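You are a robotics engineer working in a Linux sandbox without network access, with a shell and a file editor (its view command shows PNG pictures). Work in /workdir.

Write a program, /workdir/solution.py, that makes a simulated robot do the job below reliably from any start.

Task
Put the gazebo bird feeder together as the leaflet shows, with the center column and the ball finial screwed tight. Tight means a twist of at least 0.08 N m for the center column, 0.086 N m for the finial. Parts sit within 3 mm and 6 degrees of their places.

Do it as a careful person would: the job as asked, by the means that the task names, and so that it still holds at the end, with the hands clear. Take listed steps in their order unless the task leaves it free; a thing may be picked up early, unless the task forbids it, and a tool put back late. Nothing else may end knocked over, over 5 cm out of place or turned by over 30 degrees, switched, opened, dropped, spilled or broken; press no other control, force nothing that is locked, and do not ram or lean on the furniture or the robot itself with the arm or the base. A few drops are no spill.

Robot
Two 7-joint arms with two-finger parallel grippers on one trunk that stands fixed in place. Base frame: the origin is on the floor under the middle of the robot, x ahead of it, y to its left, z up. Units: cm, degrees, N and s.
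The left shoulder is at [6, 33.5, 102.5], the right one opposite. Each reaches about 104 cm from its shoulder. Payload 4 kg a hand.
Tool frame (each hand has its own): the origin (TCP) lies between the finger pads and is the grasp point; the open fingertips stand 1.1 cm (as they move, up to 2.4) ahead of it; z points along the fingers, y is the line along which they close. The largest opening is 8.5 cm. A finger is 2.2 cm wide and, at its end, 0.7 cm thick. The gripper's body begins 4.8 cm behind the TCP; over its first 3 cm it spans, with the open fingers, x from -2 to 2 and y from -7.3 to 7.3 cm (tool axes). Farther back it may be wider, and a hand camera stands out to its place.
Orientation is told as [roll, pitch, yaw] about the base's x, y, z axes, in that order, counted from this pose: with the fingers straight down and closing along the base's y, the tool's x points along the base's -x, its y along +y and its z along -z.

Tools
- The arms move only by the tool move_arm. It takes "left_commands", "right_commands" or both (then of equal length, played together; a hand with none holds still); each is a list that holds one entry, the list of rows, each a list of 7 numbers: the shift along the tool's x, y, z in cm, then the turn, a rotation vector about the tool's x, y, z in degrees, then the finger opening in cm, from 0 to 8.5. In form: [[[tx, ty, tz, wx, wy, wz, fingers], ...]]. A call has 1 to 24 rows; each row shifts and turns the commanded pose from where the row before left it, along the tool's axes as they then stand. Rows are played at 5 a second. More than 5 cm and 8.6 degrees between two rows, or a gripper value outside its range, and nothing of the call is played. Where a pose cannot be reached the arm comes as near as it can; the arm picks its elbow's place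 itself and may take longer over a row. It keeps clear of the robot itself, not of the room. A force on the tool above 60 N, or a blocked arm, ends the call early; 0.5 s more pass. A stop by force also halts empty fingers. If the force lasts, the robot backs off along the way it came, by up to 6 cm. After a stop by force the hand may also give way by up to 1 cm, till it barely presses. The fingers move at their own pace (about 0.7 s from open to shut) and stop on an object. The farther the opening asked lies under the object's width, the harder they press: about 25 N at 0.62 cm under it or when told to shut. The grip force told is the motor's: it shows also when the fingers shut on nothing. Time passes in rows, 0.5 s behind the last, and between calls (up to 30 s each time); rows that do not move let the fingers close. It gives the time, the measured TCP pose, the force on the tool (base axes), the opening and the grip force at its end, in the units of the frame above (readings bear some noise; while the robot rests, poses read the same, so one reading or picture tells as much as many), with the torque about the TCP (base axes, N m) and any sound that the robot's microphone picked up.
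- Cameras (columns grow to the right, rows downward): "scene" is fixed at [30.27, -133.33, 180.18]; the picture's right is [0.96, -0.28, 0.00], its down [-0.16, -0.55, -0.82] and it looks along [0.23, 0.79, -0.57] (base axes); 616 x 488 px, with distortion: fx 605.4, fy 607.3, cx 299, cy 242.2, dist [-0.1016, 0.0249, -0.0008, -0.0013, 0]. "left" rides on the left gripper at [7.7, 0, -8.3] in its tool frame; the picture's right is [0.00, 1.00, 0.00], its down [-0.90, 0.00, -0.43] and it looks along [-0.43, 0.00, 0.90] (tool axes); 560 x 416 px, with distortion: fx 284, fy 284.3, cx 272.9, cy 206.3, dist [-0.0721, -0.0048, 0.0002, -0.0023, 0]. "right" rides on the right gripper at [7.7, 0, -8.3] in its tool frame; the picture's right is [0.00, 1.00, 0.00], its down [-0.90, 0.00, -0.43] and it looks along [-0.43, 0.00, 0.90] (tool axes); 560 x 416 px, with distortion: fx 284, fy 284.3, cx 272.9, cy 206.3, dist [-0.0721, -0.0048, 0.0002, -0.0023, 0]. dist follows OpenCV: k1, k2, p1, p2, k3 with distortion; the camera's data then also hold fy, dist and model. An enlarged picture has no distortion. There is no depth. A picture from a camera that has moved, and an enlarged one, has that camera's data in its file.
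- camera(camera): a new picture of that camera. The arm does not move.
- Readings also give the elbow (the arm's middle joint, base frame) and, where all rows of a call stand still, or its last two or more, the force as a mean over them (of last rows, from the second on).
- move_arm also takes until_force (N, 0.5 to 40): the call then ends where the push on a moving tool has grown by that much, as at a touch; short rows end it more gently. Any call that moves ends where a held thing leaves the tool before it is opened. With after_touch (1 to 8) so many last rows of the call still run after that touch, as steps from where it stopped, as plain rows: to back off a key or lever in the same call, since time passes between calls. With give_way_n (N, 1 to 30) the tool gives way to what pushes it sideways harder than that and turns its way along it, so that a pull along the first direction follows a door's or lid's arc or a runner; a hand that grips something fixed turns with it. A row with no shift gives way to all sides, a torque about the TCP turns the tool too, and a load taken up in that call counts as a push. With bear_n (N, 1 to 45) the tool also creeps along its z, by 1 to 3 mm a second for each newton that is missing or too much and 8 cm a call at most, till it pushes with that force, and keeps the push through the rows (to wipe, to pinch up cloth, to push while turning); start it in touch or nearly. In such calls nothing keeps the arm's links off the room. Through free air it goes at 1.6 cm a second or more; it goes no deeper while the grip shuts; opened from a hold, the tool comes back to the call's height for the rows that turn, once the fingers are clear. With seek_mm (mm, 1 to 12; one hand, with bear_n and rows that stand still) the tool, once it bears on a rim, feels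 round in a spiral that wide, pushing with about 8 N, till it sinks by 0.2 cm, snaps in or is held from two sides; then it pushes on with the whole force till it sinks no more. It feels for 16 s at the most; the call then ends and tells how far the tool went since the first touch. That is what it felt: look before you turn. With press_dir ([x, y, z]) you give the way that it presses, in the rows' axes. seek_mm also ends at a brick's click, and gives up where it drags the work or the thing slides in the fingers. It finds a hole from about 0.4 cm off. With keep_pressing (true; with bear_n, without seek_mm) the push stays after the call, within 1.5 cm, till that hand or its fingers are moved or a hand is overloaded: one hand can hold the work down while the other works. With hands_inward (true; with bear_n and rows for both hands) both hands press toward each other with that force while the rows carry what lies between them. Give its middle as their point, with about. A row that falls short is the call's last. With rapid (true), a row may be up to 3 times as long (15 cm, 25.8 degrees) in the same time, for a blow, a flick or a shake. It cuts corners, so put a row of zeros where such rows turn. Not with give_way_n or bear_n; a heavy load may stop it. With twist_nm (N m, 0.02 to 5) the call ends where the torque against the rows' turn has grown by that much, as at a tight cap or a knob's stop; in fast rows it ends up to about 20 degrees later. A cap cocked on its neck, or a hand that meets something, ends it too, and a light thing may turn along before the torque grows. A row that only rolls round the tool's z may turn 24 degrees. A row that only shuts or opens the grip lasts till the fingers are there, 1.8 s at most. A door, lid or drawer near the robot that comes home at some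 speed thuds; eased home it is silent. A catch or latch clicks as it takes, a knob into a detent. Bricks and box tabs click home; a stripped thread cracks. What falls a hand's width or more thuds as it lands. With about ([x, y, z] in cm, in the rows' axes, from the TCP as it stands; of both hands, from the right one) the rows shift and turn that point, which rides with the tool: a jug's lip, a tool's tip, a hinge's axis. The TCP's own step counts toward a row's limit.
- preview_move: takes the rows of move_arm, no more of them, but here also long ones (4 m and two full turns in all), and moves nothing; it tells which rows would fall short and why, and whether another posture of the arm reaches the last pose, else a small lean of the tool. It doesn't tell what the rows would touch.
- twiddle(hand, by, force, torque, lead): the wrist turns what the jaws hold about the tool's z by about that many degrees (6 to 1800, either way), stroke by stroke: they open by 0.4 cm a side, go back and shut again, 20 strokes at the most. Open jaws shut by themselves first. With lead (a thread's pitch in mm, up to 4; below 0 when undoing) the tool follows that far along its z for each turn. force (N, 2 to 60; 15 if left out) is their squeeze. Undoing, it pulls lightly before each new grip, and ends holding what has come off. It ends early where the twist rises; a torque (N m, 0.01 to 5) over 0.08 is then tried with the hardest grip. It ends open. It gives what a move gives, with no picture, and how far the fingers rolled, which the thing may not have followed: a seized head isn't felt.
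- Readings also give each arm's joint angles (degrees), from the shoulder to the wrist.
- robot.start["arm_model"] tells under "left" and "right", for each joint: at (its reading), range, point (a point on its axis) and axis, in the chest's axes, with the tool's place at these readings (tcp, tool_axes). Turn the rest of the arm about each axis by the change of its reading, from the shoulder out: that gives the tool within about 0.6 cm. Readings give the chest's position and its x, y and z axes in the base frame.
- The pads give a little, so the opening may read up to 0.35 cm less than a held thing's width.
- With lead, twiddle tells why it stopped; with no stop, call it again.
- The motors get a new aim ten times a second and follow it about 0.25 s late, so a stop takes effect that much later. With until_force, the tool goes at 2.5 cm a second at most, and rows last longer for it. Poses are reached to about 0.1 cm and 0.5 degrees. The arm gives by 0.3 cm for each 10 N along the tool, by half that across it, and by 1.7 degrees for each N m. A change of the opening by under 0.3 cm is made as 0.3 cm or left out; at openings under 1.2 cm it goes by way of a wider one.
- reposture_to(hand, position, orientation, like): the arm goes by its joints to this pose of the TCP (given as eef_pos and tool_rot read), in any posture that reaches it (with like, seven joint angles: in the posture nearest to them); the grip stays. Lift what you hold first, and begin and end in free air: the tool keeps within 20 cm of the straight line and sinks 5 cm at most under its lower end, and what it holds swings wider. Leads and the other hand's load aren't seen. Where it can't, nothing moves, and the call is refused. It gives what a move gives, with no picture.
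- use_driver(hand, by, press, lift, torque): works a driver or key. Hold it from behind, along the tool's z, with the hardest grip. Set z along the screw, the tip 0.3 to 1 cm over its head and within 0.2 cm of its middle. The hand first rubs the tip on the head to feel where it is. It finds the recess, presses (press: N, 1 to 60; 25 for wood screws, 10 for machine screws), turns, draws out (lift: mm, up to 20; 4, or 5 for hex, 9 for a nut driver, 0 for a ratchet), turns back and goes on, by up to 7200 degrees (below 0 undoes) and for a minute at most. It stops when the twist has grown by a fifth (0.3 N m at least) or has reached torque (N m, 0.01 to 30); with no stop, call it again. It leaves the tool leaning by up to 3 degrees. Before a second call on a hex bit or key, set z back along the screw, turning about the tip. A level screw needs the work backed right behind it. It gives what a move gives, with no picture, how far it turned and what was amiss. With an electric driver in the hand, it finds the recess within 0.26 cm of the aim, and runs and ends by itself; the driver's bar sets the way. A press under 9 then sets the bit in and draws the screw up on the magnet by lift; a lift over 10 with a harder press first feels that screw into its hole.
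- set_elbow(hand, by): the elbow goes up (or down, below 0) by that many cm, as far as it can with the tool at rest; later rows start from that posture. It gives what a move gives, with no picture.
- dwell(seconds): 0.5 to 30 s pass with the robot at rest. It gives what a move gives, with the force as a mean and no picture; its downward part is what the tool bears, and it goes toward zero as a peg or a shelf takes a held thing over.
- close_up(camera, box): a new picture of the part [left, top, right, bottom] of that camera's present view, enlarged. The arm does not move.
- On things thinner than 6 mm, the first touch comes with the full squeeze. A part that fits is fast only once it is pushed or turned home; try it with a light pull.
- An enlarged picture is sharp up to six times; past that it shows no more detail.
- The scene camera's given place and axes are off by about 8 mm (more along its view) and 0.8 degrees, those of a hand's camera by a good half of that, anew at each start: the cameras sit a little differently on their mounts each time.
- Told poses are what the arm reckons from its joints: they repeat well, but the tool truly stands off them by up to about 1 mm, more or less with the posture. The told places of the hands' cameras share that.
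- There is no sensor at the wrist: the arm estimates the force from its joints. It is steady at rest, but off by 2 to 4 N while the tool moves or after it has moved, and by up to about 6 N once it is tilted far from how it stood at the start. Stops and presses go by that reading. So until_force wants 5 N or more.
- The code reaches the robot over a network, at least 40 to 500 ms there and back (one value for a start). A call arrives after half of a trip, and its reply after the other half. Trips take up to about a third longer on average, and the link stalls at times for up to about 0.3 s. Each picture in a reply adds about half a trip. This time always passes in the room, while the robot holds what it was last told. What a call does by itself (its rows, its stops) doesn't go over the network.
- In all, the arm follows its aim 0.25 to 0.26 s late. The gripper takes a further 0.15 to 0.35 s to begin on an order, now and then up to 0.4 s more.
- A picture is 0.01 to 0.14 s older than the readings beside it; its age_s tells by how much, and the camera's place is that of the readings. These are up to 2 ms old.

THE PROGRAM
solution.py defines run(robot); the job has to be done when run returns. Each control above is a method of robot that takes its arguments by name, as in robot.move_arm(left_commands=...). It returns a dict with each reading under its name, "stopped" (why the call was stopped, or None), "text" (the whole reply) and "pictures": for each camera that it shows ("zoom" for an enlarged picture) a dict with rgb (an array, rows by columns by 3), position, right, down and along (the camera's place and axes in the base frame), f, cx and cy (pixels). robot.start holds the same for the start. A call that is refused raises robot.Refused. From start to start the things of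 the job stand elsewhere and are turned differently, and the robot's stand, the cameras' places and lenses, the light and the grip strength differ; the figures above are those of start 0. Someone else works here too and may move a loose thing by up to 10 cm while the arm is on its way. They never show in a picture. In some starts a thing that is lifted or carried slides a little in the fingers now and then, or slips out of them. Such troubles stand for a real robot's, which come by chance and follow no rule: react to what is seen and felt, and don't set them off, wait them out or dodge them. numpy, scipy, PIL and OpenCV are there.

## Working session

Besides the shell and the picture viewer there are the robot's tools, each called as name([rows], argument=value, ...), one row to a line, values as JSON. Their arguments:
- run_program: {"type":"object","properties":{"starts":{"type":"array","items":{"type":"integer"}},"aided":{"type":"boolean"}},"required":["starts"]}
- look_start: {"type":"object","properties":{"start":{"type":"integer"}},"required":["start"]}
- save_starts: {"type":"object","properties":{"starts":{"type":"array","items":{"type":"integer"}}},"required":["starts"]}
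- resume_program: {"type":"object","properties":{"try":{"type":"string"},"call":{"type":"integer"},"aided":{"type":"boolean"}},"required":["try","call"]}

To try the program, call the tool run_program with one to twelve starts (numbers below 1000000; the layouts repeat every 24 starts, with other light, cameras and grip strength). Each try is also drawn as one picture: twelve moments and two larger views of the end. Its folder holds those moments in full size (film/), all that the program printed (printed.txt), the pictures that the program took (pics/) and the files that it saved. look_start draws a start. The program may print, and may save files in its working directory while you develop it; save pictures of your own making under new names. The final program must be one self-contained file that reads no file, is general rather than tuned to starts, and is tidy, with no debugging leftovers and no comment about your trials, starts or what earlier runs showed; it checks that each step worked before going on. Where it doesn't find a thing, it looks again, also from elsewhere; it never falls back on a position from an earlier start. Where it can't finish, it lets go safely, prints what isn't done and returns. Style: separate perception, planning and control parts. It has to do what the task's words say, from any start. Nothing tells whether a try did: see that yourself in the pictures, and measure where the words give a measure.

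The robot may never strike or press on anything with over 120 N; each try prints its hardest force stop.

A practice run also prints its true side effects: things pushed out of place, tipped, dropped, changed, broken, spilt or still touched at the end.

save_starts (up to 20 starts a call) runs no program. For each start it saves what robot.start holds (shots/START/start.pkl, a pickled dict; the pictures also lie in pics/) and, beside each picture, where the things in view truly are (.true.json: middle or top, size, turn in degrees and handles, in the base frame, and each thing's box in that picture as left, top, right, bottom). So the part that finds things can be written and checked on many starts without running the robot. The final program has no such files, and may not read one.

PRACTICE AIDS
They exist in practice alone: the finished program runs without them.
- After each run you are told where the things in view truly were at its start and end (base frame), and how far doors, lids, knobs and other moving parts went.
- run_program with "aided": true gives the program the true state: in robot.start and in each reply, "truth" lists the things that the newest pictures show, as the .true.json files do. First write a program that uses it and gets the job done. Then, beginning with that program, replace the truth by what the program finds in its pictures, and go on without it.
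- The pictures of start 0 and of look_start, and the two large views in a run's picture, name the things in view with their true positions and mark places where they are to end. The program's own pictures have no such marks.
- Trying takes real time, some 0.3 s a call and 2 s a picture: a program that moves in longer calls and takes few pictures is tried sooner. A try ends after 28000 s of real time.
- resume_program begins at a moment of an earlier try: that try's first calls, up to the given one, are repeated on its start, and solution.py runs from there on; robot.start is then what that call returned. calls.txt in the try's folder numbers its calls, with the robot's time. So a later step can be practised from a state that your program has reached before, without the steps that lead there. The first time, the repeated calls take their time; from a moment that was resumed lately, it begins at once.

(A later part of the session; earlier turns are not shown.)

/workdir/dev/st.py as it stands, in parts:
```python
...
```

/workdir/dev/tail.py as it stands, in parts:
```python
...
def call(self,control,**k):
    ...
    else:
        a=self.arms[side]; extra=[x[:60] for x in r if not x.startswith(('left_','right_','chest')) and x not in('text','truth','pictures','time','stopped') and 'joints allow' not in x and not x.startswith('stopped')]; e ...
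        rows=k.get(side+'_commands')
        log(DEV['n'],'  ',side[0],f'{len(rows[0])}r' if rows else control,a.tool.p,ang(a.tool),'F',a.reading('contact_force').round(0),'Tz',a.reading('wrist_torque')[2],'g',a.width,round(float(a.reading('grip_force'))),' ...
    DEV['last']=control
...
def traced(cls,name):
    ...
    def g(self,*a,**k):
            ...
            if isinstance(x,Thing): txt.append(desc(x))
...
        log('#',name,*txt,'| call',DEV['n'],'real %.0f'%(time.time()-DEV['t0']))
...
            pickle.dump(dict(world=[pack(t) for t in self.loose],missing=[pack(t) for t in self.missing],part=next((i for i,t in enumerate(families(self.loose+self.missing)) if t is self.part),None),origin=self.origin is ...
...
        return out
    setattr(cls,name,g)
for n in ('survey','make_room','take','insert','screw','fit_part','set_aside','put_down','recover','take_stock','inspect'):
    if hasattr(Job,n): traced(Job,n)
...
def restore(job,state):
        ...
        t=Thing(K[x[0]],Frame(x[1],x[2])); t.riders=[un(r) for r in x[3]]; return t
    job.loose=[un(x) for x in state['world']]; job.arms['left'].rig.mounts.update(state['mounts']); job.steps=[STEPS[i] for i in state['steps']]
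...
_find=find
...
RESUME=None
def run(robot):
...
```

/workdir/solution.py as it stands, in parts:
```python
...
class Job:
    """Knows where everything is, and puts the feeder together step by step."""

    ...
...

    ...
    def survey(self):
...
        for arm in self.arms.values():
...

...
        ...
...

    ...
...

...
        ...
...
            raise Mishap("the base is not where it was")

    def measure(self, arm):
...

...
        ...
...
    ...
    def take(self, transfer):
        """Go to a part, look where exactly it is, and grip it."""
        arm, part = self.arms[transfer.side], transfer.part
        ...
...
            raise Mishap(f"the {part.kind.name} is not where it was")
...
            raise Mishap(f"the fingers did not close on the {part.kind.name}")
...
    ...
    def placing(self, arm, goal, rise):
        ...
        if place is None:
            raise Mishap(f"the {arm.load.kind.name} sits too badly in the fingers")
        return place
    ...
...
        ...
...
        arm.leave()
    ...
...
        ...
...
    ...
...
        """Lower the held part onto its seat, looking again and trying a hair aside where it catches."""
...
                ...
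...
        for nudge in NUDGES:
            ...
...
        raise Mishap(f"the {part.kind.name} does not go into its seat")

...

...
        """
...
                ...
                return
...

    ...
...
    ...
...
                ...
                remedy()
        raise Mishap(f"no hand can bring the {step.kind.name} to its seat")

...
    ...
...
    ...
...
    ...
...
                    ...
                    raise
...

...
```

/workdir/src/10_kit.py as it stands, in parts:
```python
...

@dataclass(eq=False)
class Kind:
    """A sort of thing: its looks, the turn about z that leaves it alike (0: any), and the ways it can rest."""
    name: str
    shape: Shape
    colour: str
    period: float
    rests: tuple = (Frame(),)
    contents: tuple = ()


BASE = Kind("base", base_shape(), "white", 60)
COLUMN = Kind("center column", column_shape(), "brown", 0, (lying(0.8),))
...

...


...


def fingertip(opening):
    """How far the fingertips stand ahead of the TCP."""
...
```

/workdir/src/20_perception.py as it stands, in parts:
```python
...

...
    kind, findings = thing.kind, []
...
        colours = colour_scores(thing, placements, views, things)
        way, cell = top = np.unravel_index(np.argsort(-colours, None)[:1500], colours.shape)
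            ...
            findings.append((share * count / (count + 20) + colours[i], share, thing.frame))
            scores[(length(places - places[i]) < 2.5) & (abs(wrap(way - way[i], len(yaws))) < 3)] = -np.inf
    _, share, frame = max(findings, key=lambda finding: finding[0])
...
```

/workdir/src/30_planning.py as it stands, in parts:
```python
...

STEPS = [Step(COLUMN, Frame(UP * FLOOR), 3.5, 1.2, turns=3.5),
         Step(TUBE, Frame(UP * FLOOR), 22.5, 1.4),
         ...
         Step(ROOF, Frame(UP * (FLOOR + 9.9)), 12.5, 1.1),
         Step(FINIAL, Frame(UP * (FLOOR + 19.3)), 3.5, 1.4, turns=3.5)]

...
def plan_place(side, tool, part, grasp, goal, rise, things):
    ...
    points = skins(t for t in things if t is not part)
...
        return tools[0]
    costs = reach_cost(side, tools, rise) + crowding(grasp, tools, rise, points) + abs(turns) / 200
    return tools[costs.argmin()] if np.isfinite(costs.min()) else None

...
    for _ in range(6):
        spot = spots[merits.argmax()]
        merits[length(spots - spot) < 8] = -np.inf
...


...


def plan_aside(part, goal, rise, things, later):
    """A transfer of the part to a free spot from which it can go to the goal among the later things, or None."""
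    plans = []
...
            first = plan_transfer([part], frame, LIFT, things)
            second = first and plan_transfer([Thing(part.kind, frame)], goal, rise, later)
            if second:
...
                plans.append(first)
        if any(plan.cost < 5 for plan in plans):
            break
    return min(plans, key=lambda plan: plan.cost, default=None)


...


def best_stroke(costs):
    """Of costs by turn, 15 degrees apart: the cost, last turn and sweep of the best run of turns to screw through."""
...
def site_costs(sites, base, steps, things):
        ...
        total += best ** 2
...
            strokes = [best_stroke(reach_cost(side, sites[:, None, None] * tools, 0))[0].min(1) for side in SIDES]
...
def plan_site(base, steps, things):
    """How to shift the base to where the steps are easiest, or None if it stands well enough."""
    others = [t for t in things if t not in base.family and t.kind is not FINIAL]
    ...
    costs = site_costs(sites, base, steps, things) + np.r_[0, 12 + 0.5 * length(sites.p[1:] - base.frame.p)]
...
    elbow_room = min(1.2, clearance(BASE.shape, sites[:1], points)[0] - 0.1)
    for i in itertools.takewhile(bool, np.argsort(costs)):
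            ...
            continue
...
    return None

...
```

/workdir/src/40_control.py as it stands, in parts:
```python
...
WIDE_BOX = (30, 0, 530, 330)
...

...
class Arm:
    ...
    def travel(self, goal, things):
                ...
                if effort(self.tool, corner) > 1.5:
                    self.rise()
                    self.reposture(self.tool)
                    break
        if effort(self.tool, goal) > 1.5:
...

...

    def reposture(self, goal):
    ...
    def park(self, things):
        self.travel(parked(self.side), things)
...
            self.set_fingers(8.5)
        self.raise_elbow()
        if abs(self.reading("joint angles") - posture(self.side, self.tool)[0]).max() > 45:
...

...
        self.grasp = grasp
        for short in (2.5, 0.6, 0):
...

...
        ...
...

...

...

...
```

```bash
cd /workdir
python3 - <<'EOF'
p='src/30_planning.py'; s=open(p).read()
s=s.replace('''@dataclass
class Step:
    """A part's seat in the base's frame. The part comes straight down from entry, and first meets its mate at engage."""
    kind: Kind
    seat: Frame
    entry: float
    engage: float
    screwed: bool = False
''','''@dataclass
class Step:
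    """A part's seat in the base's frame.

    The part comes straight down from entry, first meets its mate at engage, and has so many turns of thread.
    """
    kind: Kind
    seat: Frame
    entry: float
    engage: float
    turns: float = 0.0
''').replace("1.2, screwed=True)","1.2, turns=3.5)").replace("1.4, screwed=True)","1.4, turns=3.5)")
s=s.replace('''    if clearance(hand_kind(grasp.opening).shape, tools[:1], points)[0] > -0.15 and posture(side, tools[0])[1] < 72.3:
        return tools[0]
''','''    poised = length((tools.p[0] - tool.p)[:2]) < 4 and posture(side, tools[0])[1] < 72.3
    if poised and clearance(hand_kind(grasp.opening).shape, tools[:1], points)[0] > -0.15:
        return tools[0]
''')
a=s.index("def plan_aside("); b=s.index("def best_stroke(")
s=s[:a]+'''def free_places(part, things):
    """For one roomy spot on the table after another, the ways in which the part could rest there."""
    points, size = skins(t for t in things if t is not part), length(part.skin - part.middle).max()
    spots = WORK_AREA[(WORK_AREA[:, 0] > points[:, 0].min() + size + 2) & (abs(WORK_AREA[:, 1]) < abs(points[:, 1]).max())]
    far = np.min([length((spots - shoulder(side))[:, :2]) for side in SIDES], 0)
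    merits = np.minimum(length((spots[:, None] - points[::4])[..., :2]).min(1), size + 8) \\
        - 0.03 * length(spots - part.frame.p) - 0.5 * np.maximum(far - 66, 0)
    ways = Frame.join([spin(rest_yaws(part.kind, rest, 45)) * centred(part.kind, rest) for rest in part.kind.rests])
    for _ in range(6):
        spot = spots[merits.argmax()]
        merits[length(spots - spot) < 8] = -np.inf
        yield ways.shifted(spot)[clearance(part.kind.shape, ways.shifted(spot), points) > 2]


def unsteadiness(kind, frame):
    return 0 if (frame.z[2] > 0.9) == (kind not in (COLUMN, RAILING, POST)) else 3


def plan_aside(part, goal, rise, things, later):
    """A transfer of the part to a free spot from which it can go to the goal among the later things, or None."""
    plans = []
    for frames in free_places(part, things + later):
        for frame in frames:
            first = plan_transfer([part], frame, LIFT, things)
            second = first and plan_transfer([Thing(part.kind, frame)], goal, rise, later)
            if second:
                first.cost += second.cost + unsteadiness(part.kind, frame)
                plans.append(first)
        if any(plan.cost < 5 for plan in plans):
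            break
    return min(plans, key=lambda plan: plan.cost, default=None)


def plan_put_down(side, tool, part, grasp, things):
    """A free place on the table for the part as it sits in the hand, or None."""
    places = itertools.chain.from_iterable(free_places(part, things))
    return next((frame for frame in sorted(places, key=lambda frame: unsteadiness(part.kind, frame))
                 if plan_place(side, tool, part, grasp, frame, LIFT, things) is not None), None)


'''+s[b:]
s=s.replace("if step.screwed:","if step.turns:")
s=s.replace('''    grip_costs = pick_costs(base, others, 0)
''','''    handle = base.riders[0] if base.riders else base
    seat, grip_costs = base.frame.inverse() * handle.frame, pick_costs(handle, others + base.family, 0)
''').replace('''        drag_costs = grip_costs + hold_costs(BASE, sites[i], 0, points)
        s, g, a = best = np.unravel_index(drag_costs.argmin(), drag_costs.shape)
        if np.isfinite(drag_costs[best]):
            hold = holds(BASE)[g, a]
            return Transfer(list(SIDES)[s], base, GRASPS[BASE][g], base.frame * hold, sites[i] * hold, sites[i], 0)
''','''        shift_costs = grip_costs + hold_costs(handle.kind, sites[i] * seat, 0, points)
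        s, g, a = best = np.unravel_index(shift_costs.argmin(), shift_costs.shape)
        if np.isfinite(shift_costs[best]):
            hold = seat * holds(handle.kind)[g, a]
            return Transfer(list(SIDES)[s], base, GRASPS[handle.kind][g], base.frame * hold, sites[i] * hold, sites[i], 0)
''').replace('"""How to slide the base to where','"""How to shift the base to where')
open(p,'w').write(s)

p='src/10_kit.py'; s=open(p).read()
s=s.replace('''def fingertip(opening):''','''def centred(kind, rest):
    """The resting placement, shifted so that the thing's middle lies over the origin."""
    return rest.shifted(-rest.out(kind.shape.skin).mean(0) * (1, 1, 0))


def rest_yaws(kind, rest, step):
    """The turns on the table in which a thing resting so looks different."""
    return np.arange(0, max(kind.period, 1) if rest.z[2] > 0.9 else 360, step)


def fingertip(opening):''')
open(p,'w').write(s)

p='src/20_perception.py'; s=open(p).read()
s=s.replace('''def find(thing, rests, views, things):
    """Look all over the table for the thing, resting in one of these ways. Puts it there and gives its support."""
    kind, findings = thing.kind, []
    for rest in rests:
        period = kind.period if rest.z[2] > 0.9 else 360
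        yaws = np.arange(0, max(period, 1), 7.5)
        placements = spin(yaws) * rest.shifted(-rest.out(kind.shape.skin).mean(0) * (1, 1, 0))
''','''def find(thing, views, things):
    """Look all over the table for the thing. Puts it at the likeliest place and gives its support there."""
    kind, findings = thing.kind, []
    for rest in kind.rests:
        yaws = rest_yaws(kind, rest, 7.5)
        placements = spin(yaws) * centred(kind, rest)
''').replace("(abs(wrap(yaws[way] - yaws[way[i]], period or 360)) < 20)","(abs(wrap(way - way[i], len(yaws))) < 3)")
open(p,'w').write(s)

p='src/40_control.py'; s=open(p).read()
s=s.replace('''        self.travel(parked(self.side), things)
        self.set_fingers(8.5)
''','''        self.travel(parked(self.side), things)
        if not self.load:
            self.set_fingers(8.5)
''')
s=s.replace('''    def let_go(self):
        self.load = None
        self.set_fingers(self.grasp.opening)
''','''    def let_go(self):
        self.load = None
        self.set_fingers(self.grasp.opening)

    def leave(self):
        """Let go, and draw the hand back along its fingers."""
        self.let_go()
        self.glide(self.tool * STAND_OFF, 1.2)
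        self.grasp = None

    def wind(self, axis, hold, sweep, degrees):
        """Turn what stands between the fingers clockwise about the upright axis, stroke by stroke, bearing down on it."""
        forth = axis * spin(np.linspace(0, -sweep, int(sweep / 7.5) + 1)) * hold
        pressed = forth.shifted(UP * -0.2)
        for _ in range(int(np.ceil(degrees / sweep))):
            stopped = self.play(Frame.join([pressed[-1], forth[-2::-1]]))
            if stopped or not self.grip() or self.play(Frame.join([forth[0], pressed[1:]])):
                raise Mishap("a stroke of the screwing failed")
            self.let_go()
''')
s=s.replace('''    def grip(self, grasp):
        """Close on a part and tell whether it is there, as wide as it should be."""
        self.grasp = grasp
        self.set_fingers(round(grasp.width - SQUEEZE - 0.15, 2) if grasp.width > 2 else 0.0)
        return -0.45 < self.width - grasp.width < 0.3
''','''    def close_in(self, goal, grasp):
        """Bring the open fingers around a part, the last bit in short moves that make up for the arm's lag."""
        self.grasp = grasp
        for short in (2.5, 0.6, 0):
            station = goal * Frame(UP * -short)
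            if not (self.feel(station) or self.feel(station)):
                raise Mishap(f"the {self.side} hand's fingers met something")

    def grip(self):
        """Close on a part and tell whether it is there, as wide as it should be."""
        width = self.grasp.width
        self.set_fingers(round(width - SQUEEZE, 2) if width > 2 else 0.0)
        return -0.45 < self.width - width < 0.3
''').replace("SQUEEZE = 0.65","SQUEEZE = 0.8")
s=s.replace('''    def straighten(self, things):
        """Rise clear of everything and bring the arm back into its plain posture."""
        self.glide(self.tool.shifted(UP * max(0.0, skins(things[:-1])[:, 2].max() + 12 - self.tool.p[2])))
        self.reposture(self.tool)
''','''    def rise(self):
        """Go straight up, above everything on the table if the arm reaches that high."""
        tools = self.tool.shifted(along(UP, np.arange(parked(self.side).p[2] - self.tool.p[2], 0, -2)))
        tools = tools[posture(self.side, tools)[1] < 70]
        if len(tools):
            self.glide(tools[0], 2.0)
''').replace('''                    self.straighten(things)
''','''                    self.rise()
                    self.reposture(self.tool)
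''')
open(p,'w').write(s)
EOF
cat > src/50_job.py <<'EOF'
# ======================================================================================================
# The job
# ======================================================================================================

LOOKOUTS = [[((64, 16, 102), 85, 5), ((58, 16, 112), 0, 27), ((60, 10, 102), -135, 5)],
            [((52, 34, 103), -100, 5), ((72, 34, 104), 20, 30), ((68, 4, 104), -30, 30)]]
NUDGES = [np.zeros(3)] * 2 + [*(0.08 * heading(np.array([0, 180, 90, 270]))), *(0.16 * heading(SIX_WAYS + 30))]
THREAD_PITCH = 0.1
SEEN = 0.45
ATTEMPTS = 7


class Job:
    """Knows where everything is, and puts the feeder together step by step."""

    def __init__(self, robot):
        self.arms = Rig(robot).arms
        self.base = Thing(BASE, Frame())
        self.missing = [self.base] + [Thing(kind, Frame()) for kind in (RING, ROOF, RAILING_RACK, POST_RACK, TUBE, FINIAL)]
        self.loose = []
        self.steps = list(STEPS)
        self.part = self.origin = None
        self.setbacks = 0

    @property
    def things(self):
        return families(self.loose)

    @property
    def step(self):
        return self.steps[0]

    @property
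    def seat(self):
        return self.base.frame * self.step.seat

    def spare(self, kind):
        return [thing for thing in self.things if thing.kind is kind and thing not in self.base.riders]

    def carrier(self, part):
        return next(thing for thing in self.loose + self.missing if part in thing.family)

    def single_out(self, part):
        """Count the part as a thing of its own, no longer as one that sits in a rack."""
        if self.carrier(part) is not part:
            self.carrier(part).riders.remove(part)
            self.loose.append(part)

    # Looking

    def look_around(self, lookouts):
        views = []
        for side, arm in self.arms.items():
            if not arm.load:
                home = tool_frame(parked(side).p, 0)
                for place, azimuth, tilt in lookouts:
                    if azimuth < 0 < arm.tool.yaw * SIDES[side] - 90:
                        arm.glide(home, 4.5)
                    arm.glide(tool_frame(np.multiply(place, (1, SIDES[side], 1)), azimuth * SIDES[side], tilt), 4.5)
                    views.append(arm.look())
                arm.glide(home, 4.5)
                arm.park(self.things)
        return views

    def survey(self):
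        """Find the kit, and work out from its larger things how the cameras sit on the hands."""
        for arm in self.arms.values():
            arm.rise()
            arm.reposture(parked(arm.side))
        views = self.look_around(LOOKOUTS[0])
        while self.missing[0].kind is not TUBE:
            find(self.missing[0], views, self.things)
            self.loose.append(self.missing.pop(0))
        calibrate(self.loose, views)
        self.take_stock(views)

    def take_stock(self, views):
        """See which things are still in their places, and look for the others, also from elsewhere."""
        held = [arm.load for arm in self.arms.values()]
        for thing in [thing for thing in self.loose if thing not in held]:
            share, count = confirm(thing, views, self.things)
            if share < SEEN and (count > 30 or thing is self.part):
                self.loose.remove(thing)
                self.missing.append(thing)
        if not self.find_missing(views) and not self.find_missing(views + self.look_around(LOOKOUTS[1])):
            raise Mishap(f"the {self.missing[0].kind.name} is nowhere to be seen")
        if self.part and self.part not in self.loose and support([self.part], views, self.things)[0] < 0.3:
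            self.single_out(self.part)
            self.take_stock(views)

    def find_missing(self, views):
        for thing in sorted(self.missing, key=lambda thing: -len(thing.skin)):
            share = 0
            if thing is self.part and thing is not self.base:
                for frame in (self.origin, self.seat.shifted(UP * self.step.turns * THREAD_PITCH)):
                    if share < SEEN:
                        thing.move_to(frame)
                        share = confirm(thing, views, self.things)[0]
            if share >= SEEN or find(thing, views, self.things) >= SEEN:
                self.missing.remove(thing)
                self.loose.append(thing)
        return not self.missing

    def observe(self, arm):
        """Views of the base and the part in work: from the working hand, and from the other where it sees them."""
        watcher = arm.other
        lookout = plan_lookout(watcher.side, watcher.tool, self.part, self.things + [arm.hand])
        if lookout is not None:
            watcher.travel(lookout, self.things)
        points = skins([self.part] + self.base.family)
        return [view for view in (arm.look(points), watcher.look(points)) if view]

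    def track_base(self, views, *guesses):
        track([(Guess.resting(self.base, 0.15, 1), Guess.resting(self.base, 0.8, 12)), *guesses], views, self.things)
        if support(self.base.family, views, self.things)[0] < SEEN:
            raise Mishap("the base is not where it was")

    def measure(self, arm):
        """See how the held part stands to the base."""
        guesses = Guess.held(arm.load, arm.tool, 0.06, 0.6), Guess.held(arm.load, arm.tool, 0.5, 6)
        self.track_base(self.observe(arm), guesses)

    def inspect(self, arm):
        """See that the part stands over its seat, and give how high."""
        part, views = self.part, self.observe(arm)
        height = part.frame.p[2] - self.seat.p[2]
        self.track_base(views)
        part.move_to(self.seat.shifted(UP * height))
        track([(Guess(part, part.frame, (0.05, 0.05, 0.3, 0.5, 0.5, 1)),
                Guess(part, part.frame, (0.2, 0.2, 0.6, 3, 3, 3)))], views, self.things)
        if support([part], views, self.things)[0] < 0.3 or not self.seated():
            raise Mishap(f"the {part.kind.name} does not sit in its place")
        return part.frame.p[2] - self.seat.p[2]

    def seated(self):
        """Whether the part in work sits in its place, or on its thread if it has one."""
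        if not self.part or self.part.kind is not self.step.kind:
            return False
        offset = self.seat.inverse() * self.part.frame
        return length(offset.p[:2]) < 0.3 and arccos(offset.z[2]) < 5 and offset.p[2] < 0.3 + 1.5 * self.step.turns * THREAD_PITCH

    # Handling

    def take(self, transfer):
        """Go to a part, look where exactly it is, and grip it."""
        arm, part = self.arms[transfer.side], transfer.part
        carrier, hold = self.carrier(part), part.frame.inverse() * transfer.pick
        self.part, self.origin, self.setbacks = part, part.frame, 0
        arm.other.park(self.things)
        arm.opening = transfer.grasp.opening
        arm.travel(transfer.pick * STAND_OFF, self.things)
        arm.raise_elbow()
        views = [arm.look(np.vstack([part.skin, near(skins(carrier.family), part.middle, 9)]))]
        track([(Guess.resting(carrier, 0.15, 1), Guess.resting(carrier, 0.8, 6))], views, self.things)
        if support(carrier.family, views, self.things)[0] < SEEN:
            raise Mishap(f"the {part.kind.name} is not where it was")
        arm.close_in(part.frame * hold, transfer.grasp)
        if not arm.grip():
            raise Mishap(f"the fingers did not close on the {part.kind.name}")
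        self.single_out(part)
        closing = arm.tool.R[:, 1]
        part.move(Frame(closing * ((arm.tool.p - (part.frame * hold).p) @ closing)))
        arm.load = part
        return arm

    def placing(self, arm, goal, rise):
        place = plan_place(arm.side, arm.tool, arm.load, arm.grasp, goal, rise, self.things)
        if place is None:
            raise Mishap(f"the {arm.load.kind.name} sits too badly in the fingers")
        return place

    def carry(self, arm, place, rise):
        arm.travel(place.shifted(UP * rise), self.things)
        arm.raise_elbow()

    def fetch(self, transfer, rise):
        arm = self.take(transfer)
        arm.glide(arm.tool.shifted(UP * LIFT), 0.7)
        self.carry(arm, transfer.place, rise)
        return arm

    def set_down(self, arm, goal):
        """Lower the held part onto the table, and leave it there."""
        part = arm.load
        place = self.placing(arm, goal, 0).shifted(UP * -0.1)
        if not (arm.feel(place, 7, 0.3) or arm.feel(place, 7, 0.3)) and arm.tool.p[2] > place.p[2] + 1:
            raise Mishap(f"the {part.kind.name} does not come down onto the table")
        arm.leave()
        part.move_to(goal)

    def put_down(self, arm):
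        goal = plan_put_down(arm.side, arm.tool, arm.load, arm.grasp, self.things)
        if goal is None:
            raise Mishap(f"there is no room to put the {arm.load.kind.name} down")
        self.carry(arm, self.placing(arm, goal, LIFT), LIFT)
        self.set_down(arm, goal)

    def insert(self, arm):
        """Lower the held part onto its seat, looking again and trying a hair aside where it catches."""
        part, step = arm.load, self.step
        poise = step.engage + 0.7
        if step.entry > poise + 2:
            self.measure(arm)
            place = self.placing(arm, self.seat, step.entry)
            arm.travel(place.shifted(UP * step.entry), self.things)
            for height in (step.entry - 0.6, poise):
                station = place.shifted(UP * height)
                if not (arm.feel(station, 8) or arm.feel(station, 6)):
                    raise Mishap(f"the {part.kind.name} met something on its way down")
        for nudge in NUDGES:
            self.measure(arm)
            place = self.placing(arm, self.seat, step.entry).shifted(nudge)
            foot = (place * arm.tool.inverse() * part.frame).p
            arm.glide(place.shifted(UP * (poise - 0.15)), 0.4)
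            arm.glide(arm.tool.shifted(foot + UP * (step.engage + 0.2) - part.frame.p), 0.2)
            arm.feel(arm.tool.shifted(foot - UP * 0.25 - part.frame.p), 6, 0.15)
            if self.seated():
                return arm.leave()
            arm.glide(arm.tool.shifted(UP * max(poise + foot[2] - part.frame.p[2], 0.7)), 0.4)
        raise Mishap(f"the {part.kind.name} does not go into its seat")

    def screw(self):
        """Turn the part down until it sits on its seat and a whole further turn of the fingers takes it no deeper.

        By then the fingers slip on it or the base turns along, and either takes over twice the twist asked for.
        """
        strokes = plan_strokes(self.part, self.things)
        if strokes is None:
            raise Mishap(f"no hand can turn the {self.part.kind.name}")
        side, grasp, hold, sweep = strokes
        arm = self.arms[side]
        arm.other.park(self.things)
        arm.opening = grasp.opening
        self.carry(arm, Frame(self.part.frame.p) * spin(-sweep) * hold * STAND_OFF, 0)
        height = self.inspect(arm)
        for turns in [self.step.turns] + [1.0] * 10:
            axis = Frame(self.seat.p + UP * height)
            arm.close_in((axis * spin(-sweep) * hold).shifted(UP * -0.2), grasp)
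            arm.wind(axis, hold, sweep, 360 * turns)
            arm.leave()
            before, height = height, self.inspect(arm)
            if turns == 1.0 and before - height < 0.4 * THREAD_PITCH and height < 0.25:
                return
        raise Mishap(f"the {self.part.kind.name} does not screw down")

    # The order of work

    def make_room(self):
        """Shift the base to where the arms reach it well, with the finial out of its way."""
        base, last, (finial,) = self.base, STEPS[-1], self.spare(FINIAL)
        shift = plan_site(base, self.steps, self.things)
        site = shift.goal if shift else base.frame
        swept = [Thing(BASE, frame) for frame in between(base.frame, site, 3)]
        later = swept + [t for t in self.things if t is not finial] + [Thing(s.kind, site * s.seat) for s in STEPS[:-1]]
        direct = plan_transfer([finial], site * last.seat, last.entry, later)
        if direct is None or direct.cost > 4 or clearance(FINIAL.shape, finial.frame[None], skins(swept))[0] < 2.5:
            self.set_aside(finial, site * last.seat, last.entry, later)
        if shift:
            arm = self.take(shift)
            arm.glide(arm.tool.shifted(UP * 0.6), 0.3)
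            arm.glide((site * base.frame.inverse() * arm.tool).shifted(UP * 0.6), 1.0)
            self.set_down(arm, site)

    def set_aside(self, part, goal, rise, later):
        transfer = plan_aside(part, goal, rise, self.things, later)
        if transfer:
            self.set_down(self.fetch(transfer, LIFT), transfer.goal)

    def plan_fetch(self):
        """How to fetch the next part. If no hand can, the base is shifted, and then the part laid down anew."""
        step, parts = self.step, self.spare(self.step.kind)

        def lay_anew():
            self.set_aside(parts[0], self.seat, step.entry, [t for t in self.things if t is not parts[0]])

        for remedy in (self.make_room, lay_anew, None):
            transfer = plan_transfer(parts, self.seat, step.entry, self.things)
            if transfer:
                return transfer
            if remedy:
                remedy()
        raise Mishap(f"no hand can bring the {step.kind.name} to its seat")

    def fit_part(self):
        """Bring the next part to its seat, screw it down if it has a thread, and see that it sits there."""
        step = self.step
        arm = next((arm for arm in self.arms.values() if arm.load), self.arms["left"])
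        if arm.load:
            self.carry(arm, self.placing(arm, self.seat, step.entry), step.entry)
        elif not self.seated():
            arm = self.fetch(self.plan_fetch(), step.entry)
        if arm.load:
            self.insert(arm)
        if step.turns:
            self.screw()
        else:
            self.inspect(arm)
        self.part.move_to(self.seat)
        self.loose.remove(self.part)
        self.base.riders.append(self.part)
        self.part = None
        self.steps.pop(0)

    def withdraw(self):
        """Bring both hands up and out of the way. A part that is only being carried stays in its hand."""
        for arm in sorted(self.arms.values(), key=lambda arm: arm.tool.p[2]):
            if arm.grasp and arm.load in (None, self.base):
                arm.leave()
            arm.rise()
            arm.park(self.things)

    def recover(self):
        """After a mishap: withdraw, see where everything is now, and put down a part that gives trouble again."""
        self.withdraw()
        self.take_stock(self.look_around(LOOKOUTS[0]))
        self.setbacks += 1
        for arm in self.arms.values():
            if arm.load and (self.setbacks > 1 or arm.load.kind is not self.step.kind):
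                self.put_down(arm)

    def persist(self, action, troubled=False):
        for attempt in range(ATTEMPTS):
            try:
                if attempt or troubled:
                    self.recover()
                return action()
            except Mishap as mishap:
                if attempt == ATTEMPTS - 1:
                    raise
                print(f"Looking again, as {mishap}.")

    def assemble(self):
        while self.steps:
            self.persist(self.fit_part)

    def run(self):
        self.survey()
        self.persist(self.make_room)
        self.assemble()
        self.withdraw()


def run(robot):
    Job(robot).run()
EOF
cat >> src/20_perception.py <<'EOF'
def confirm(thing, views, things):
    """The support for the thing's being where it is thought to be."""
    fit([Guess.resting(thing, 0.15, 1)], views, things)
    return support(thing.family, views, things)


EOF
python3 - <<'EOF'
p='/workdir/dev/tail.py'; s=open(p).read()
s=s.replace("('survey','prepare','take','insert','screw','fit_part','set_aside','leave','recover','take_stock')","('survey','make_room','take','insert','screw','fit_part','set_aside','put_down','recover','take_stock','inspect')")
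s=s.replace("""        log('#',name,*txt,""","""        if name=='fit_part': txt.append(self.step.kind.name)
        log('#',name,*txt,""")
s=s.replace("if name in('fit_part','screw','prepare'):","if name in('fit_part','screw','make_room','recover'):")
s=s.replace("dict(world=[pack(t) for t in self.loose],mounts=self.arms['left'].rig.mounts,","dict(world=[pack(t) for t in self.loose],missing=[pack(t) for t in self.missing],part=next((i for i,t in enumerate(families(self.loose+self.missing)) if t is self.part),None),origin=self.origin is not None and (np.array(self.origin.p),np.array(self.origin.R)),setbacks=self.setbacks,arms={s:(a.opening,a.load is not None,next(((k.name,i) for k,gs in GRASPS.items() for i,x in enumerate(gs) if x is a.grasp),None)) for s,a in self.arms.items()},mounts=self.arms['left'].rig.mounts,")
s=s.replace("        return f(self,*a,**k)\n","""        out=f(self,*a,**k)
        if name=='inspect': o=self.seat.inverse()*self.part.frame; log('  INSPECT',self.part.kind.name,o.p.round(3).tolist(),turn_of(o.R).round(1))
        return out
""")
s=s.replace("job.steps=[STEPS[i] for i in state['steps']]\n","""job.steps=[STEPS[i] for i in state['steps']]
    job.missing=[un(x) for x in state['missing']]; every=families(job.loose+job.missing); job.base=next(t for t in every if t.kind is BASE)
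    job.part=None if state['part'] is None else every[state['part']]; job.origin=Frame(*state['origin']) if state['origin'] else None; job.setbacks=state['setbacks']
    for s,(o,l,g) in state['arms'].items():
        a=job.arms[s]; a.opening=o; a.load=job.part if l else None; a.grasp=g and GRASPS[K[g[0]]][g[1]]
_find=find
def find(thing,views,things):
    out=_find(thing,views,things); log('  find',desc(thing),out,err(thing)); return out
_confirm=confirm
def confirm(thing,views,things):
    out=_confirm(thing,views,things); log('  confirm',desc(thing),'%.2f/%d'%out,err(thing)); return out
""")
s=s.replace("r['stopped'] or '',extra or '')","(r['stopped'] or '')[:110].replace('the force on the tool changed by as much as was asked','FORCE').split('; the comm')[0],extra or '')").replace("and 'joints allow' not in x]","and 'joints allow' not in x and not x.startswith('stopped')]")
open(p,'w').write(s)
EOF
./mk.sh dev
```

```text
1746 solution.py
```

run_program(starts=[0,3], aided=true)

```text
start 0: the program ran to its end; ended at 2111 s after 1247 calls; force stops 0; side effects: feeder roof is still touched; picture: runs/016_start0/film.png
truly, at the start (base frame, cm): feeder base middle [74.7, -1.3, 75.3], turned 176.0 degrees; gazebo post middle [54.4, 23.5, 80.0], turned -98.0 degrees; gazebo post middle [53.8, 19.1, 80.0], turned -98.0 degrees; gazebo post middle [53.2, 14.7, 80.0], turned -98.0 degrees; shingle roof middle [73.4, 36.1, 78.7], turned -88.0 degrees; gazebo post middle [58.6, 22.9, 80.0], turned -98.0 degrees; gazebo post middle [58.0, 18.5, 80.0], turned -98.0 degrees; gazebo post middle [57.4, 14.2, 80.0], turned -98.0 degrees; eave ring middle [76.8, -27.2, 74.7], turned 37.0 degrees; seed tube middle [74.1, 13.5, 78.8], turned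 118.0 degrees; gazebo railing middle [55.1, -10.7, 77.3], turned -86.0 degrees; gazebo railing middle [55.5, -16.9, 77.3], turned -86.0 degrees; gazebo railing middle [55.9, -23.1, 77.3], turned -86.0 degrees; gazebo railing middle [59.5, -10.4, 77.3], turned -86.0 degrees; gazebo railing middle [59.9, -16.6, 77.3], turned -86.0 degrees; gazebo railing middle [60.3, -22.8, 77.3], turned -86.0 degrees
truly, at the end (base frame, cm): feeder base middle [69.3, -3.5, 75.4], turned 111.0 degrees; gazebo post middle [72.0, -10.2, 80.6], turned -39.0 degrees; gazebo post middle [64.8, -9.1, 80.7], turned -84.0 degrees; gazebo post middle [66.8, 3.2, 80.8], turned -36.0 degrees; shingle roof middle [69.5, -3.7, 91.4], turned -68.0 degrees; gazebo post middle [76.4, -4.6, 80.6], turned -100.0 degrees; gazebo post middle [62.3, -2.4, 80.7], turned -113.0 degrees; gazebo post middle [73.9, 2.0, 80.7], turned -51.0 degrees; eave ring middle [69.3, -3.6, 85.6], turned 51.0 degrees; seed tube middle [69.4, -3.6, 80.1], turned 111.0 degrees; gazebo railing middle [63.6, -5.7, 78.0], turned -69.0 degrees; gazebo railing middle [68.4, -9.6, 77.9], turned -9.0 degrees; gazebo railing middle [74.1, -7.4, 77.9], turned -129.0 degrees; gazebo railing middle [64.5, 0.4, 78.0], turned 51.0 degrees; gazebo railing middle [75.1, -1.3, 78.0], turned -69.0 degrees; gazebo railing middle [70.3, 2.6, 78.0], turned 171.0 degrees
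Looking again, as the railing does not go into its seat.
Looking again, as the fingers did not close on the roof.
Looking again, as the roof does not go into its seat.
Looking again, as the roof does not go into its seat.
Looking again, as the roof does not go into its seat.
Looking again, as the roof does not go into its seat.
Looking again, as the roof does not go into its seat.
rsist
    return action()
  File "solution.py", line 1714, in g
    out=f(self,*a,**k)
  File "solution.py", line 1610, in fit_part
    self.insert(arm)
    ~~~~~~~~~~~^^^^^
  File "solution.py", line 1714, in g
    out=f(self,*a,**k)
  File "solution.py", line 1537, in insert
    raise Mishap(f"the {part.kind.name} does not go into its seat")
<run_path>.Mishap: the roof does not go into its seat

start 3: the program ran to its end; ended at 2242 s after 1298 calls; force stops 0; side effects: feeder roof is still touched; picture: runs/016_start3/film.png
truly, at the start (base frame, cm): feeder base middle [68.1, 0.2, 75.3], turned -94.0 degrees; gazebo post middle [56.6, 29.1, 80.0], turned -96.0 degrees; gazebo post middle [56.1, 24.8, 80.0], turned -96.0 degrees; gazebo post middle [55.7, 20.4, 80.0], turned -96.0 degrees; shingle roof middle [76.4, 24.5, 78.7], turned 2.0 degrees; gazebo post middle [60.8, 28.7, 80.0], turned -96.0 degrees; gazebo post middle [60.3, 24.3, 80.0], turned -96.0 degrees; gazebo post middle [59.9, 20.0, 80.0], turned -96.0 degrees; eave ring middle [77.8, -33.6, 74.7], turned 161.0 degrees; seed tube middle [84.0, -17.6, 78.8], turned -40.0 degrees; gazebo railing middle [54.1, -18.6, 77.3], turned -98.0 degrees; gazebo railing middle [53.2, -24.7, 77.3], turned -98.0 degrees; gazebo railing middle [52.2, -30.8, 77.3], turned -98.0 degrees; gazebo railing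 middle [58.4, -19.2, 77.3], turned -98.0 degrees; gazebo railing middle [57.5, -25.3, 77.3], turned -98.0 degrees; gazebo railing middle [56.6, -31.5, 77.3], turned -98.0 degrees
truly, at the end (base frame, cm): feeder base middle [70.3, 1.3, 75.3], turned 113.0 degrees; gazebo post middle [63.3, 2.2, 80.7], turned -104.0 degrees; gazebo post middle [66.1, -4.4, 80.7], turned -130.0 degrees; gazebo post middle [74.7, 7.1, 80.6], turned -53.0 degrees; shingle roof middle [70.5, 1.3, 91.2], turned -6.0 degrees; gazebo post middle [67.6, 7.9, 80.6], turned -70.0 degrees; gazebo post middle [73.2, -5.2, 80.6], turned -99.0 degrees; gazebo post middle [77.5, 0.5, 80.6], turned -83.0 degrees; eave ring middle [70.4, 1.4, 85.5], turned -127.0 degrees; seed tube middle [70.4, 1.4, 80.0], turned 13.0 degrees; gazebo railing middle [76.0, 3.8, 77.9], turned -67.0 degrees; gazebo railing middle [65.4, 5.1, 78.0], turned 53.0 degrees; gazebo railing middle [64.7, -1.1, 78.0], turned -67.0 degrees; gazebo railing middle [75.3, -2.3, 77.9], turned -127.0 degrees; gazebo railing middle [69.7, -4.8, 77.9], turned 173.0 degrees; gazebo railing middle [71.1, 7.5, 77.9], turned 173.0 degrees
Looking again, as the roof does not go into its seat.
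Looking again, as the roof does not go into its seat.
Looking again, as the roof does not go into its seat.
Looking again, as the roof does not go into its seat.
Looking again, as the roof does not go into its seat.
Looking again, as the roof does not go into its seat.
rsist
    return action()
  File "solution.py", line 1714, in g
    out=f(self,*a,**k)
  File "solution.py", line 1610, in fit_part
    self.insert(arm)
    ~~~~~~~~~~~^^^^^
  File "solution.py", line 1714, in g
    out=f(self,*a,**k)
  File "solution.py", line 1537, in insert
    raise Mishap(f"the {part.kind.name} does not go into its seat")
<run_path>.Mishap: the roof does not go into its seat
```

```bash
cd /workdir
for r in 016_start0 016_start3; do echo $r; grep -E "INSPECT|MISHAP|^# fit_part" runs/$r/log.txt | cut -c1-100 | awk '{printf "%s ", $0} /INSPECT|MISHAP/{print ""}' | sed 's/  */ /g' | head -24; done; sed -n '/^# fit_part roof/,$p' runs/016_start3/log.txt | cut -c1-190 | sed 's/ q \[[^]]*\]//' | head -44
```

```text
016_start0
# fit_part center column | call 46 real 133 INSPECT center column [-0.031, 0.009, 0.471] [0.1 0.2 0. ] 
 INSPECT center column [-0.06, 0.022, 0.035] [0.1 0.3 3.1] 
 INSPECT center column [-0.023, 0.007, 0.009] [0.2 0.1 0. ] 
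# fit_part seed tube | call 156 real 348 INSPECT seed tube [0.002, 0.019, 0.054] [ 0.3 0.3 -0. ] 
# fit_part railing | call 182 real 393 INSPECT railing [0.001, -0.007, -0.036] [-0. -0.1 0.2] 
# fit_part railing | call 215 real 462 INSPECT railing [0.0, 0.018, -0.073] [-0. 0. -0.2] 
# fit_part railing | call 250 real 538 INSPECT railing [0.013, -0.005, -0.05] [ 0.1 0.1 -0.3] 
# fit_part railing | call 272 real 576 INSPECT railing [-0.001, 0.0, 0.004] [ 0. -0. 0.1] 
# fit_part railing | call 299 real 625 INSPECT railing [-0.009, 0.0, 0.023] [-0.1 -0.1 0.6] 
# fit_part railing | call 323 real 666 !!! MISHAP the railing does not go into its seat 
# fit_part railing | call 425 real 872 INSPECT railing [-0.005, 0.002, 0.046] [-0.5 -0.1 -0.1] 
# fit_part post | call 465 real 952 INSPECT post [0.003, -0.003, 0.162] [ 0.1 0. -0. ] 
# fit_part post | call 487 real 985 INSPECT post [-0.009, -0.015, 0.153] [ 0.1 -0.2 0. ] 
# fit_part post | call 509 real 1019 INSPECT post [-0.009, -0.021, 0.19] [ 0.1 -0.2 -0. ] 
# fit_part post | call 532 real 1055 INSPECT post [0.011, 0.006, 0.162] [-0.1 0.2 -0. ] 
# fit_part post | call 561 real 1107 INSPECT post [-0.009, -0.019, 0.098] [ 0.3 -0.1 0. ] 
# fit_part post | call 590 real 1159 INSPECT post [-0.005, -0.002, 0.112] [ 0.1 0. -0. ] 
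# fit_part eave ring | call 617 real 1204 INSPECT eave ring [-0.024, 0.001, 0.083] [-0. 0. 0.3] 
# fit_part roof | call 641 real 1249 !!! MISHAP the fingers did not close on the roof 
# fit_part roof | call 674 real 1304 !!! MISHAP the roof does not go into its seat 
# fit_part roof | call 772 real 1748 !!! MISHAP the roof does not go into its seat 
# fit_part roof | call 867 real 2180 !!! MISHAP the roof does not go into its seat 
# fit_part roof | call 969 real 2631 !!! MISHAP the roof does not go into its seat 
# fit_part roof | call 1066 real 3125 !!! MISHAP the roof does not go into its seat 
016_start3
# fit_part center column | call 48 real 137 INSPECT center column [-0.007, -0.009, 0.465] [0.1 0.1 0. ] 
 INSPECT center column [0.008, -0.01, 0.385] [0. 0.2 0. ] 
 INSPECT center column [0.007, -0.009, 0.303] [ 0.1 0.2 -0. ] 
 INSPECT center column [0.008, -0.011, 0.157] [-0.1 0.1 -0. ] 
 INSPECT center column [0.002, -0.008, 0.019] [-0. 0.1 -0. ] 
 INSPECT center column [-0.003, -0.011, -0.073] [-0. 0.1 -0. ] 
 INSPECT center column [0.013, -0.003, 0.017] [-0. 0.1 -0. ] 
# fit_part seed tube | call 213 real 489 INSPECT seed tube [0.01, 0.007, 0.052] [-0. -0.1 -0. ] 
# fit_part railing | call 236 real 528 INSPECT railing [-0.02, 0.007, 0.014] [-0.1 -0.2 -0.2] 
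# fit_part railing | call 271 real 592 INSPECT railing [0.011, -0.012, -0.036] [0.1 0. 0.1] 
# fit_part railing | call 298 real 652 INSPECT railing [0.006, 0.015, 0.057] [-0.1 0.1 -0.2] 
# fit_part railing | call 329 real 717 INSPECT railing [0.004, 0.022, 0.007] [ 0.1 0.1 -0.1] 
# fit_part railing | call 355 real 757 INSPECT railing [-0.009, 0.013, 0.025] [-0.1 -0. 0.2] 
# fit_part railing | call 385 real 818 INSPECT railing [-0.008, 0.043, 0.037] [ 0. -0.1 0.2] 
# fit_part post | call 427 real 895 INSPECT post [-0.038, 0.007, 0.134] [-0.1 0.2 -0. ] 
# fit_part post | call 452 real 942 INSPECT post [-0.001, 0.0, 0.21] [ 0. 0. -0.] 
# fit_part post | call 479 real 989 INSPECT post [-0.025, -0.026, 0.174] [ 0.1 -0. -0. ] 
# fit_part post | call 503 real 1028 INSPECT post [0.02, -0.023, 0.201] [ 0.4 0.1 -0. ] 
# fit_part post | call 528 real 1067 INSPECT post [-0.006, -0.003, 0.082] [ 0.1 -0.2 -0. ] 
# fit_part post | call 557 real 1130 INSPECT post [-0.025, 0.001, 0.122] [-0.1 -0.1 0. ] 
# fit_part eave ring | call 585 real 1185 INSPECT eave ring [0.001, 0.004, 0.115] [-0.1 -0. -0.2] 
# fit_part roof | call 610 real 1231 !!! MISHAP the roof does not go into its seat 
# fit_part roof | call 713 real 1681 !!! MISHAP the roof does not go into its seat 
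# fit_part roof | call 811 real 2145 !!! MISHAP the roof does not go into its seat 
# fit_part roof | call 610 real 1231
# take left roof [76.41 24.48 74.03] yaw 1.5 lean [-0. -0.] pick -59/45.0/0.0 place [64.22 -5.13 94.89] -83/45.0/-0.0 cost 0.9 | call 610 real 1231
611    r 16r [ 50.14 -38.02 109.95] -115/-25.3/-0.1 F [-1.  2. -0.] Tz 0.04 g 3.87 0 t 1199.0  
612    r 1r [ 50.14 -38.03 109.96] -115/-25.3/-0.1 F [-0.  2. -0.] Tz 0.05 g 8.51 0 t 1200.6  
613    r set_elbow [ 50.14 -38.03 109.96] -115/-25.3/-0.1 F [-0.  2. -0.] Tz 0.04 g 8.51 0 t 1201.5  [('right hand out of reach, approached as far as the arm 
614    l 24r [73.15 29.73 88.8 ] -59/45.1/-0.2 F [ 4. -1.  0.] Tz -0.39 g 5.41 0 t 1207.0  
615    look l 457.9
  track roof [76.44 24.48 74.08] yaw 1.5 lean [-0. -0.] moved [ 0.03 -0.    0.04] [-0. -0.  0.] sup ['0.99/243'] ERR [ 0.04 -0.02  0.08] yaw -0.5 truetilt 0
616    l 9r [75.06 27.09 85.91] -58/45.2/0.3 F [ 3.  1. -1.] Tz -0.5 g 5.41 0 t 1210.5  
617    l 5r [75.54 25.74 84.21] -59/44.6/0.2 F [ 2.  0. -0.] Tz -0.37 g 5.41 0 t 1212.1  
618    l 1r [75.81 25.49 84.01] -59/45.0/-0.4 F [3. 1. 2.] Tz -0.44 g 5.41 0 t 1212.9  
619    l 1r [75.82 25.51 84.02] -59/45.0/-0.4 F [1. 1. 3.] Tz -0.4 g 3.81 36 t 1215.4  
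620    l 7r [75.78 25.46 87.45] -58/45.0/-0.3 F [ 3.  2. -3.] Tz -0.52 g 3.81 36 t 1217.4  
621    l 14r [ 62.44  -0.31 113.69] -63/44.1/0.4 F [ 3.  2. -2.] Tz -0.48 g 3.81 37 t 1221.0  
622    l 5r [ 64.2   -5.11 107.32] -83/45.1/-0.1 F [ 3.  0. -3.] Tz -0.44 g 3.81 36 t 1222.6  
# insert | call 622 real 1256
623    look l 394.2
624    look r 516.7
  track base [64.36 -6.27 74.01] yaw -23.2 lean [0.  0.1] moved [0.01 0.05 0.1 ] [-0.  -0.  -0.3] sup ['0.00/0', '0.73/1128'] ERR [0.06 0.03 0.01] yaw -0.2 truetilt 0
  track roof [64.38 -6.36 97.32] yaw -22.6 lean [-0.3  0.1] moved [-0.02 -0.05 -0.06] [-0. -0. -0.] sup ['1.00/158', '0.75/201'] ERR [-0.05 -0.06  0.02] yaw -0.6 truetilt 0
625    l 1r [ 64.31  -4.97 107.03] -84/45.1/-0.6 F [ 4.  0. -5.] Tz -0.59 g 3.81 36 t 1224.6  
626    l 21r [64.22 -5.02 96.91] -84/45.0/-0.2 F [ 3.  0. -3.] Tz -0.4 g 3.81 36 t 1229.4  
627    look l 394.2
628    look r 764.2
  track base [64.36 -6.23 73.98] yaw -23.4 lean [0.  0.1] moved [ 0.    0.04 -0.03] [ 0.  -0.  -0.1] sup ['0.00/0', '0.80/678'] ERR [ 0.06  0.08 -0.02] yaw -0.4 truetilt 0
  track roof [64.37 -6.2  87.02] yaw -23.4 lean [-0.4 -0.4] moved [0.01 0.07 0.11] [ 0.4 -0.2  0.2] sup ['0.94/158', '0.55/246'] ERR [ 0.03 -0.03  0.12] yaw -0.4 truetilt 0
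629    l 1r [64.3  -5.04 96.62] -83/45.1/-0.8 F [ 0.  1. -2.] Tz -0.22 g 3.81 37 t 1231.4  
630    l 5r [64.28 -5.   96.36] -83/45.3/-0.8 F [ 2. -3. -1.] Tz -0.37 g 3.81 37 t 1233.0  
631    l 11r [64.27 -5.02 95.47] -83/45.1/-0.5 F [0. 0. 0.] Tz -0.43 g 3.81 36 t 1235.6 stopped in row 10 (left hand): FORCE 
632    l 6r [64.36 -4.97 96.65] -83/45.1/-0.8 F [ 0. -1. -4.] Tz -0.46 g 3.81 36 t 1237.4  
633    look l 394.1
634    look r 764.2
  track base [64.38 -6.24 73.94] yaw -23.4 lean [0.  0.1] moved [ 0.02 -0.02 -0.04] [ 0. -0.  0.] sup ['0.00/0', '0.78/678'] ERR [ 0.08  0.06 -0.06] yaw -0.4 truetilt 0
  track roof [64.4  -6.17 86.87] yaw -23.4 lean [ 0.4 -0.2] moved [-0.01  0.01  0.12] [-0.   0.2 -0.1] sup ['0.99/157', '0.79/238'] ERR [0.03 0.02 0.27] yaw -0.4 truetilt 1
635    l 1r [64.27 -4.97 96.6 ] -83/45.5/-0.3 F [ 2. -0. -3.] Tz -0.56 g 3.81 36 t 1239.4  
636    l 5r [64.28 -4.98 96.24] -83/45.6/-0.3 F [ 2. -1. -2.] Tz -0.52 g 3.81 36 t 1241.0  
637    l 12r [64.27 -4.99 95.45] -83/45.2/-0.3 F [ 4. -0. -0.] Tz -0.55 g 3.81 37 t 1243.3 stopped in row 9 (left hand): FORCE 
638    l 5r [64.3  -4.97 96.48] -83/45.4/-0.4 F [ 2.  0. -4.] Tz -0.45 g 3.81 36 t 1244.9  
639    look l 393.8
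640    look r 764.9
  track base [64.37 -6.26 73.92] yaw -23.2 lean [0.  0.1] moved [-0.01 -0.02 -0.02] [ 0.  -0.   0.1] sup ['0.00/0', '0.79/675'] ERR [ 0.08  0.04 -0.08] yaw -0.2 truetilt 0
  track roof [64.42 -6.24 86.72] yaw -23.5 lean [-0.   0.1] moved [-0.01 -0.03  0.02] [-0.   0.1 -0.1] sup ['0.99/158', '0.79/239'] ERR [ 0.01 -0.03  0.22] yaw -0.5 truetilt 0
641    l 1r [64.34 -4.98 96.51] -83/45.4/-0.5 F [-0.  0. -2.] Tz -0.35 g 3.81 37 t 1246.9  
642    l 5r [64.32 -5.   96.25] -83/45.5/-0.5 F [ 0. -0. -1.] Tz -0.51 g 3.81 37 t 1248.4  
```

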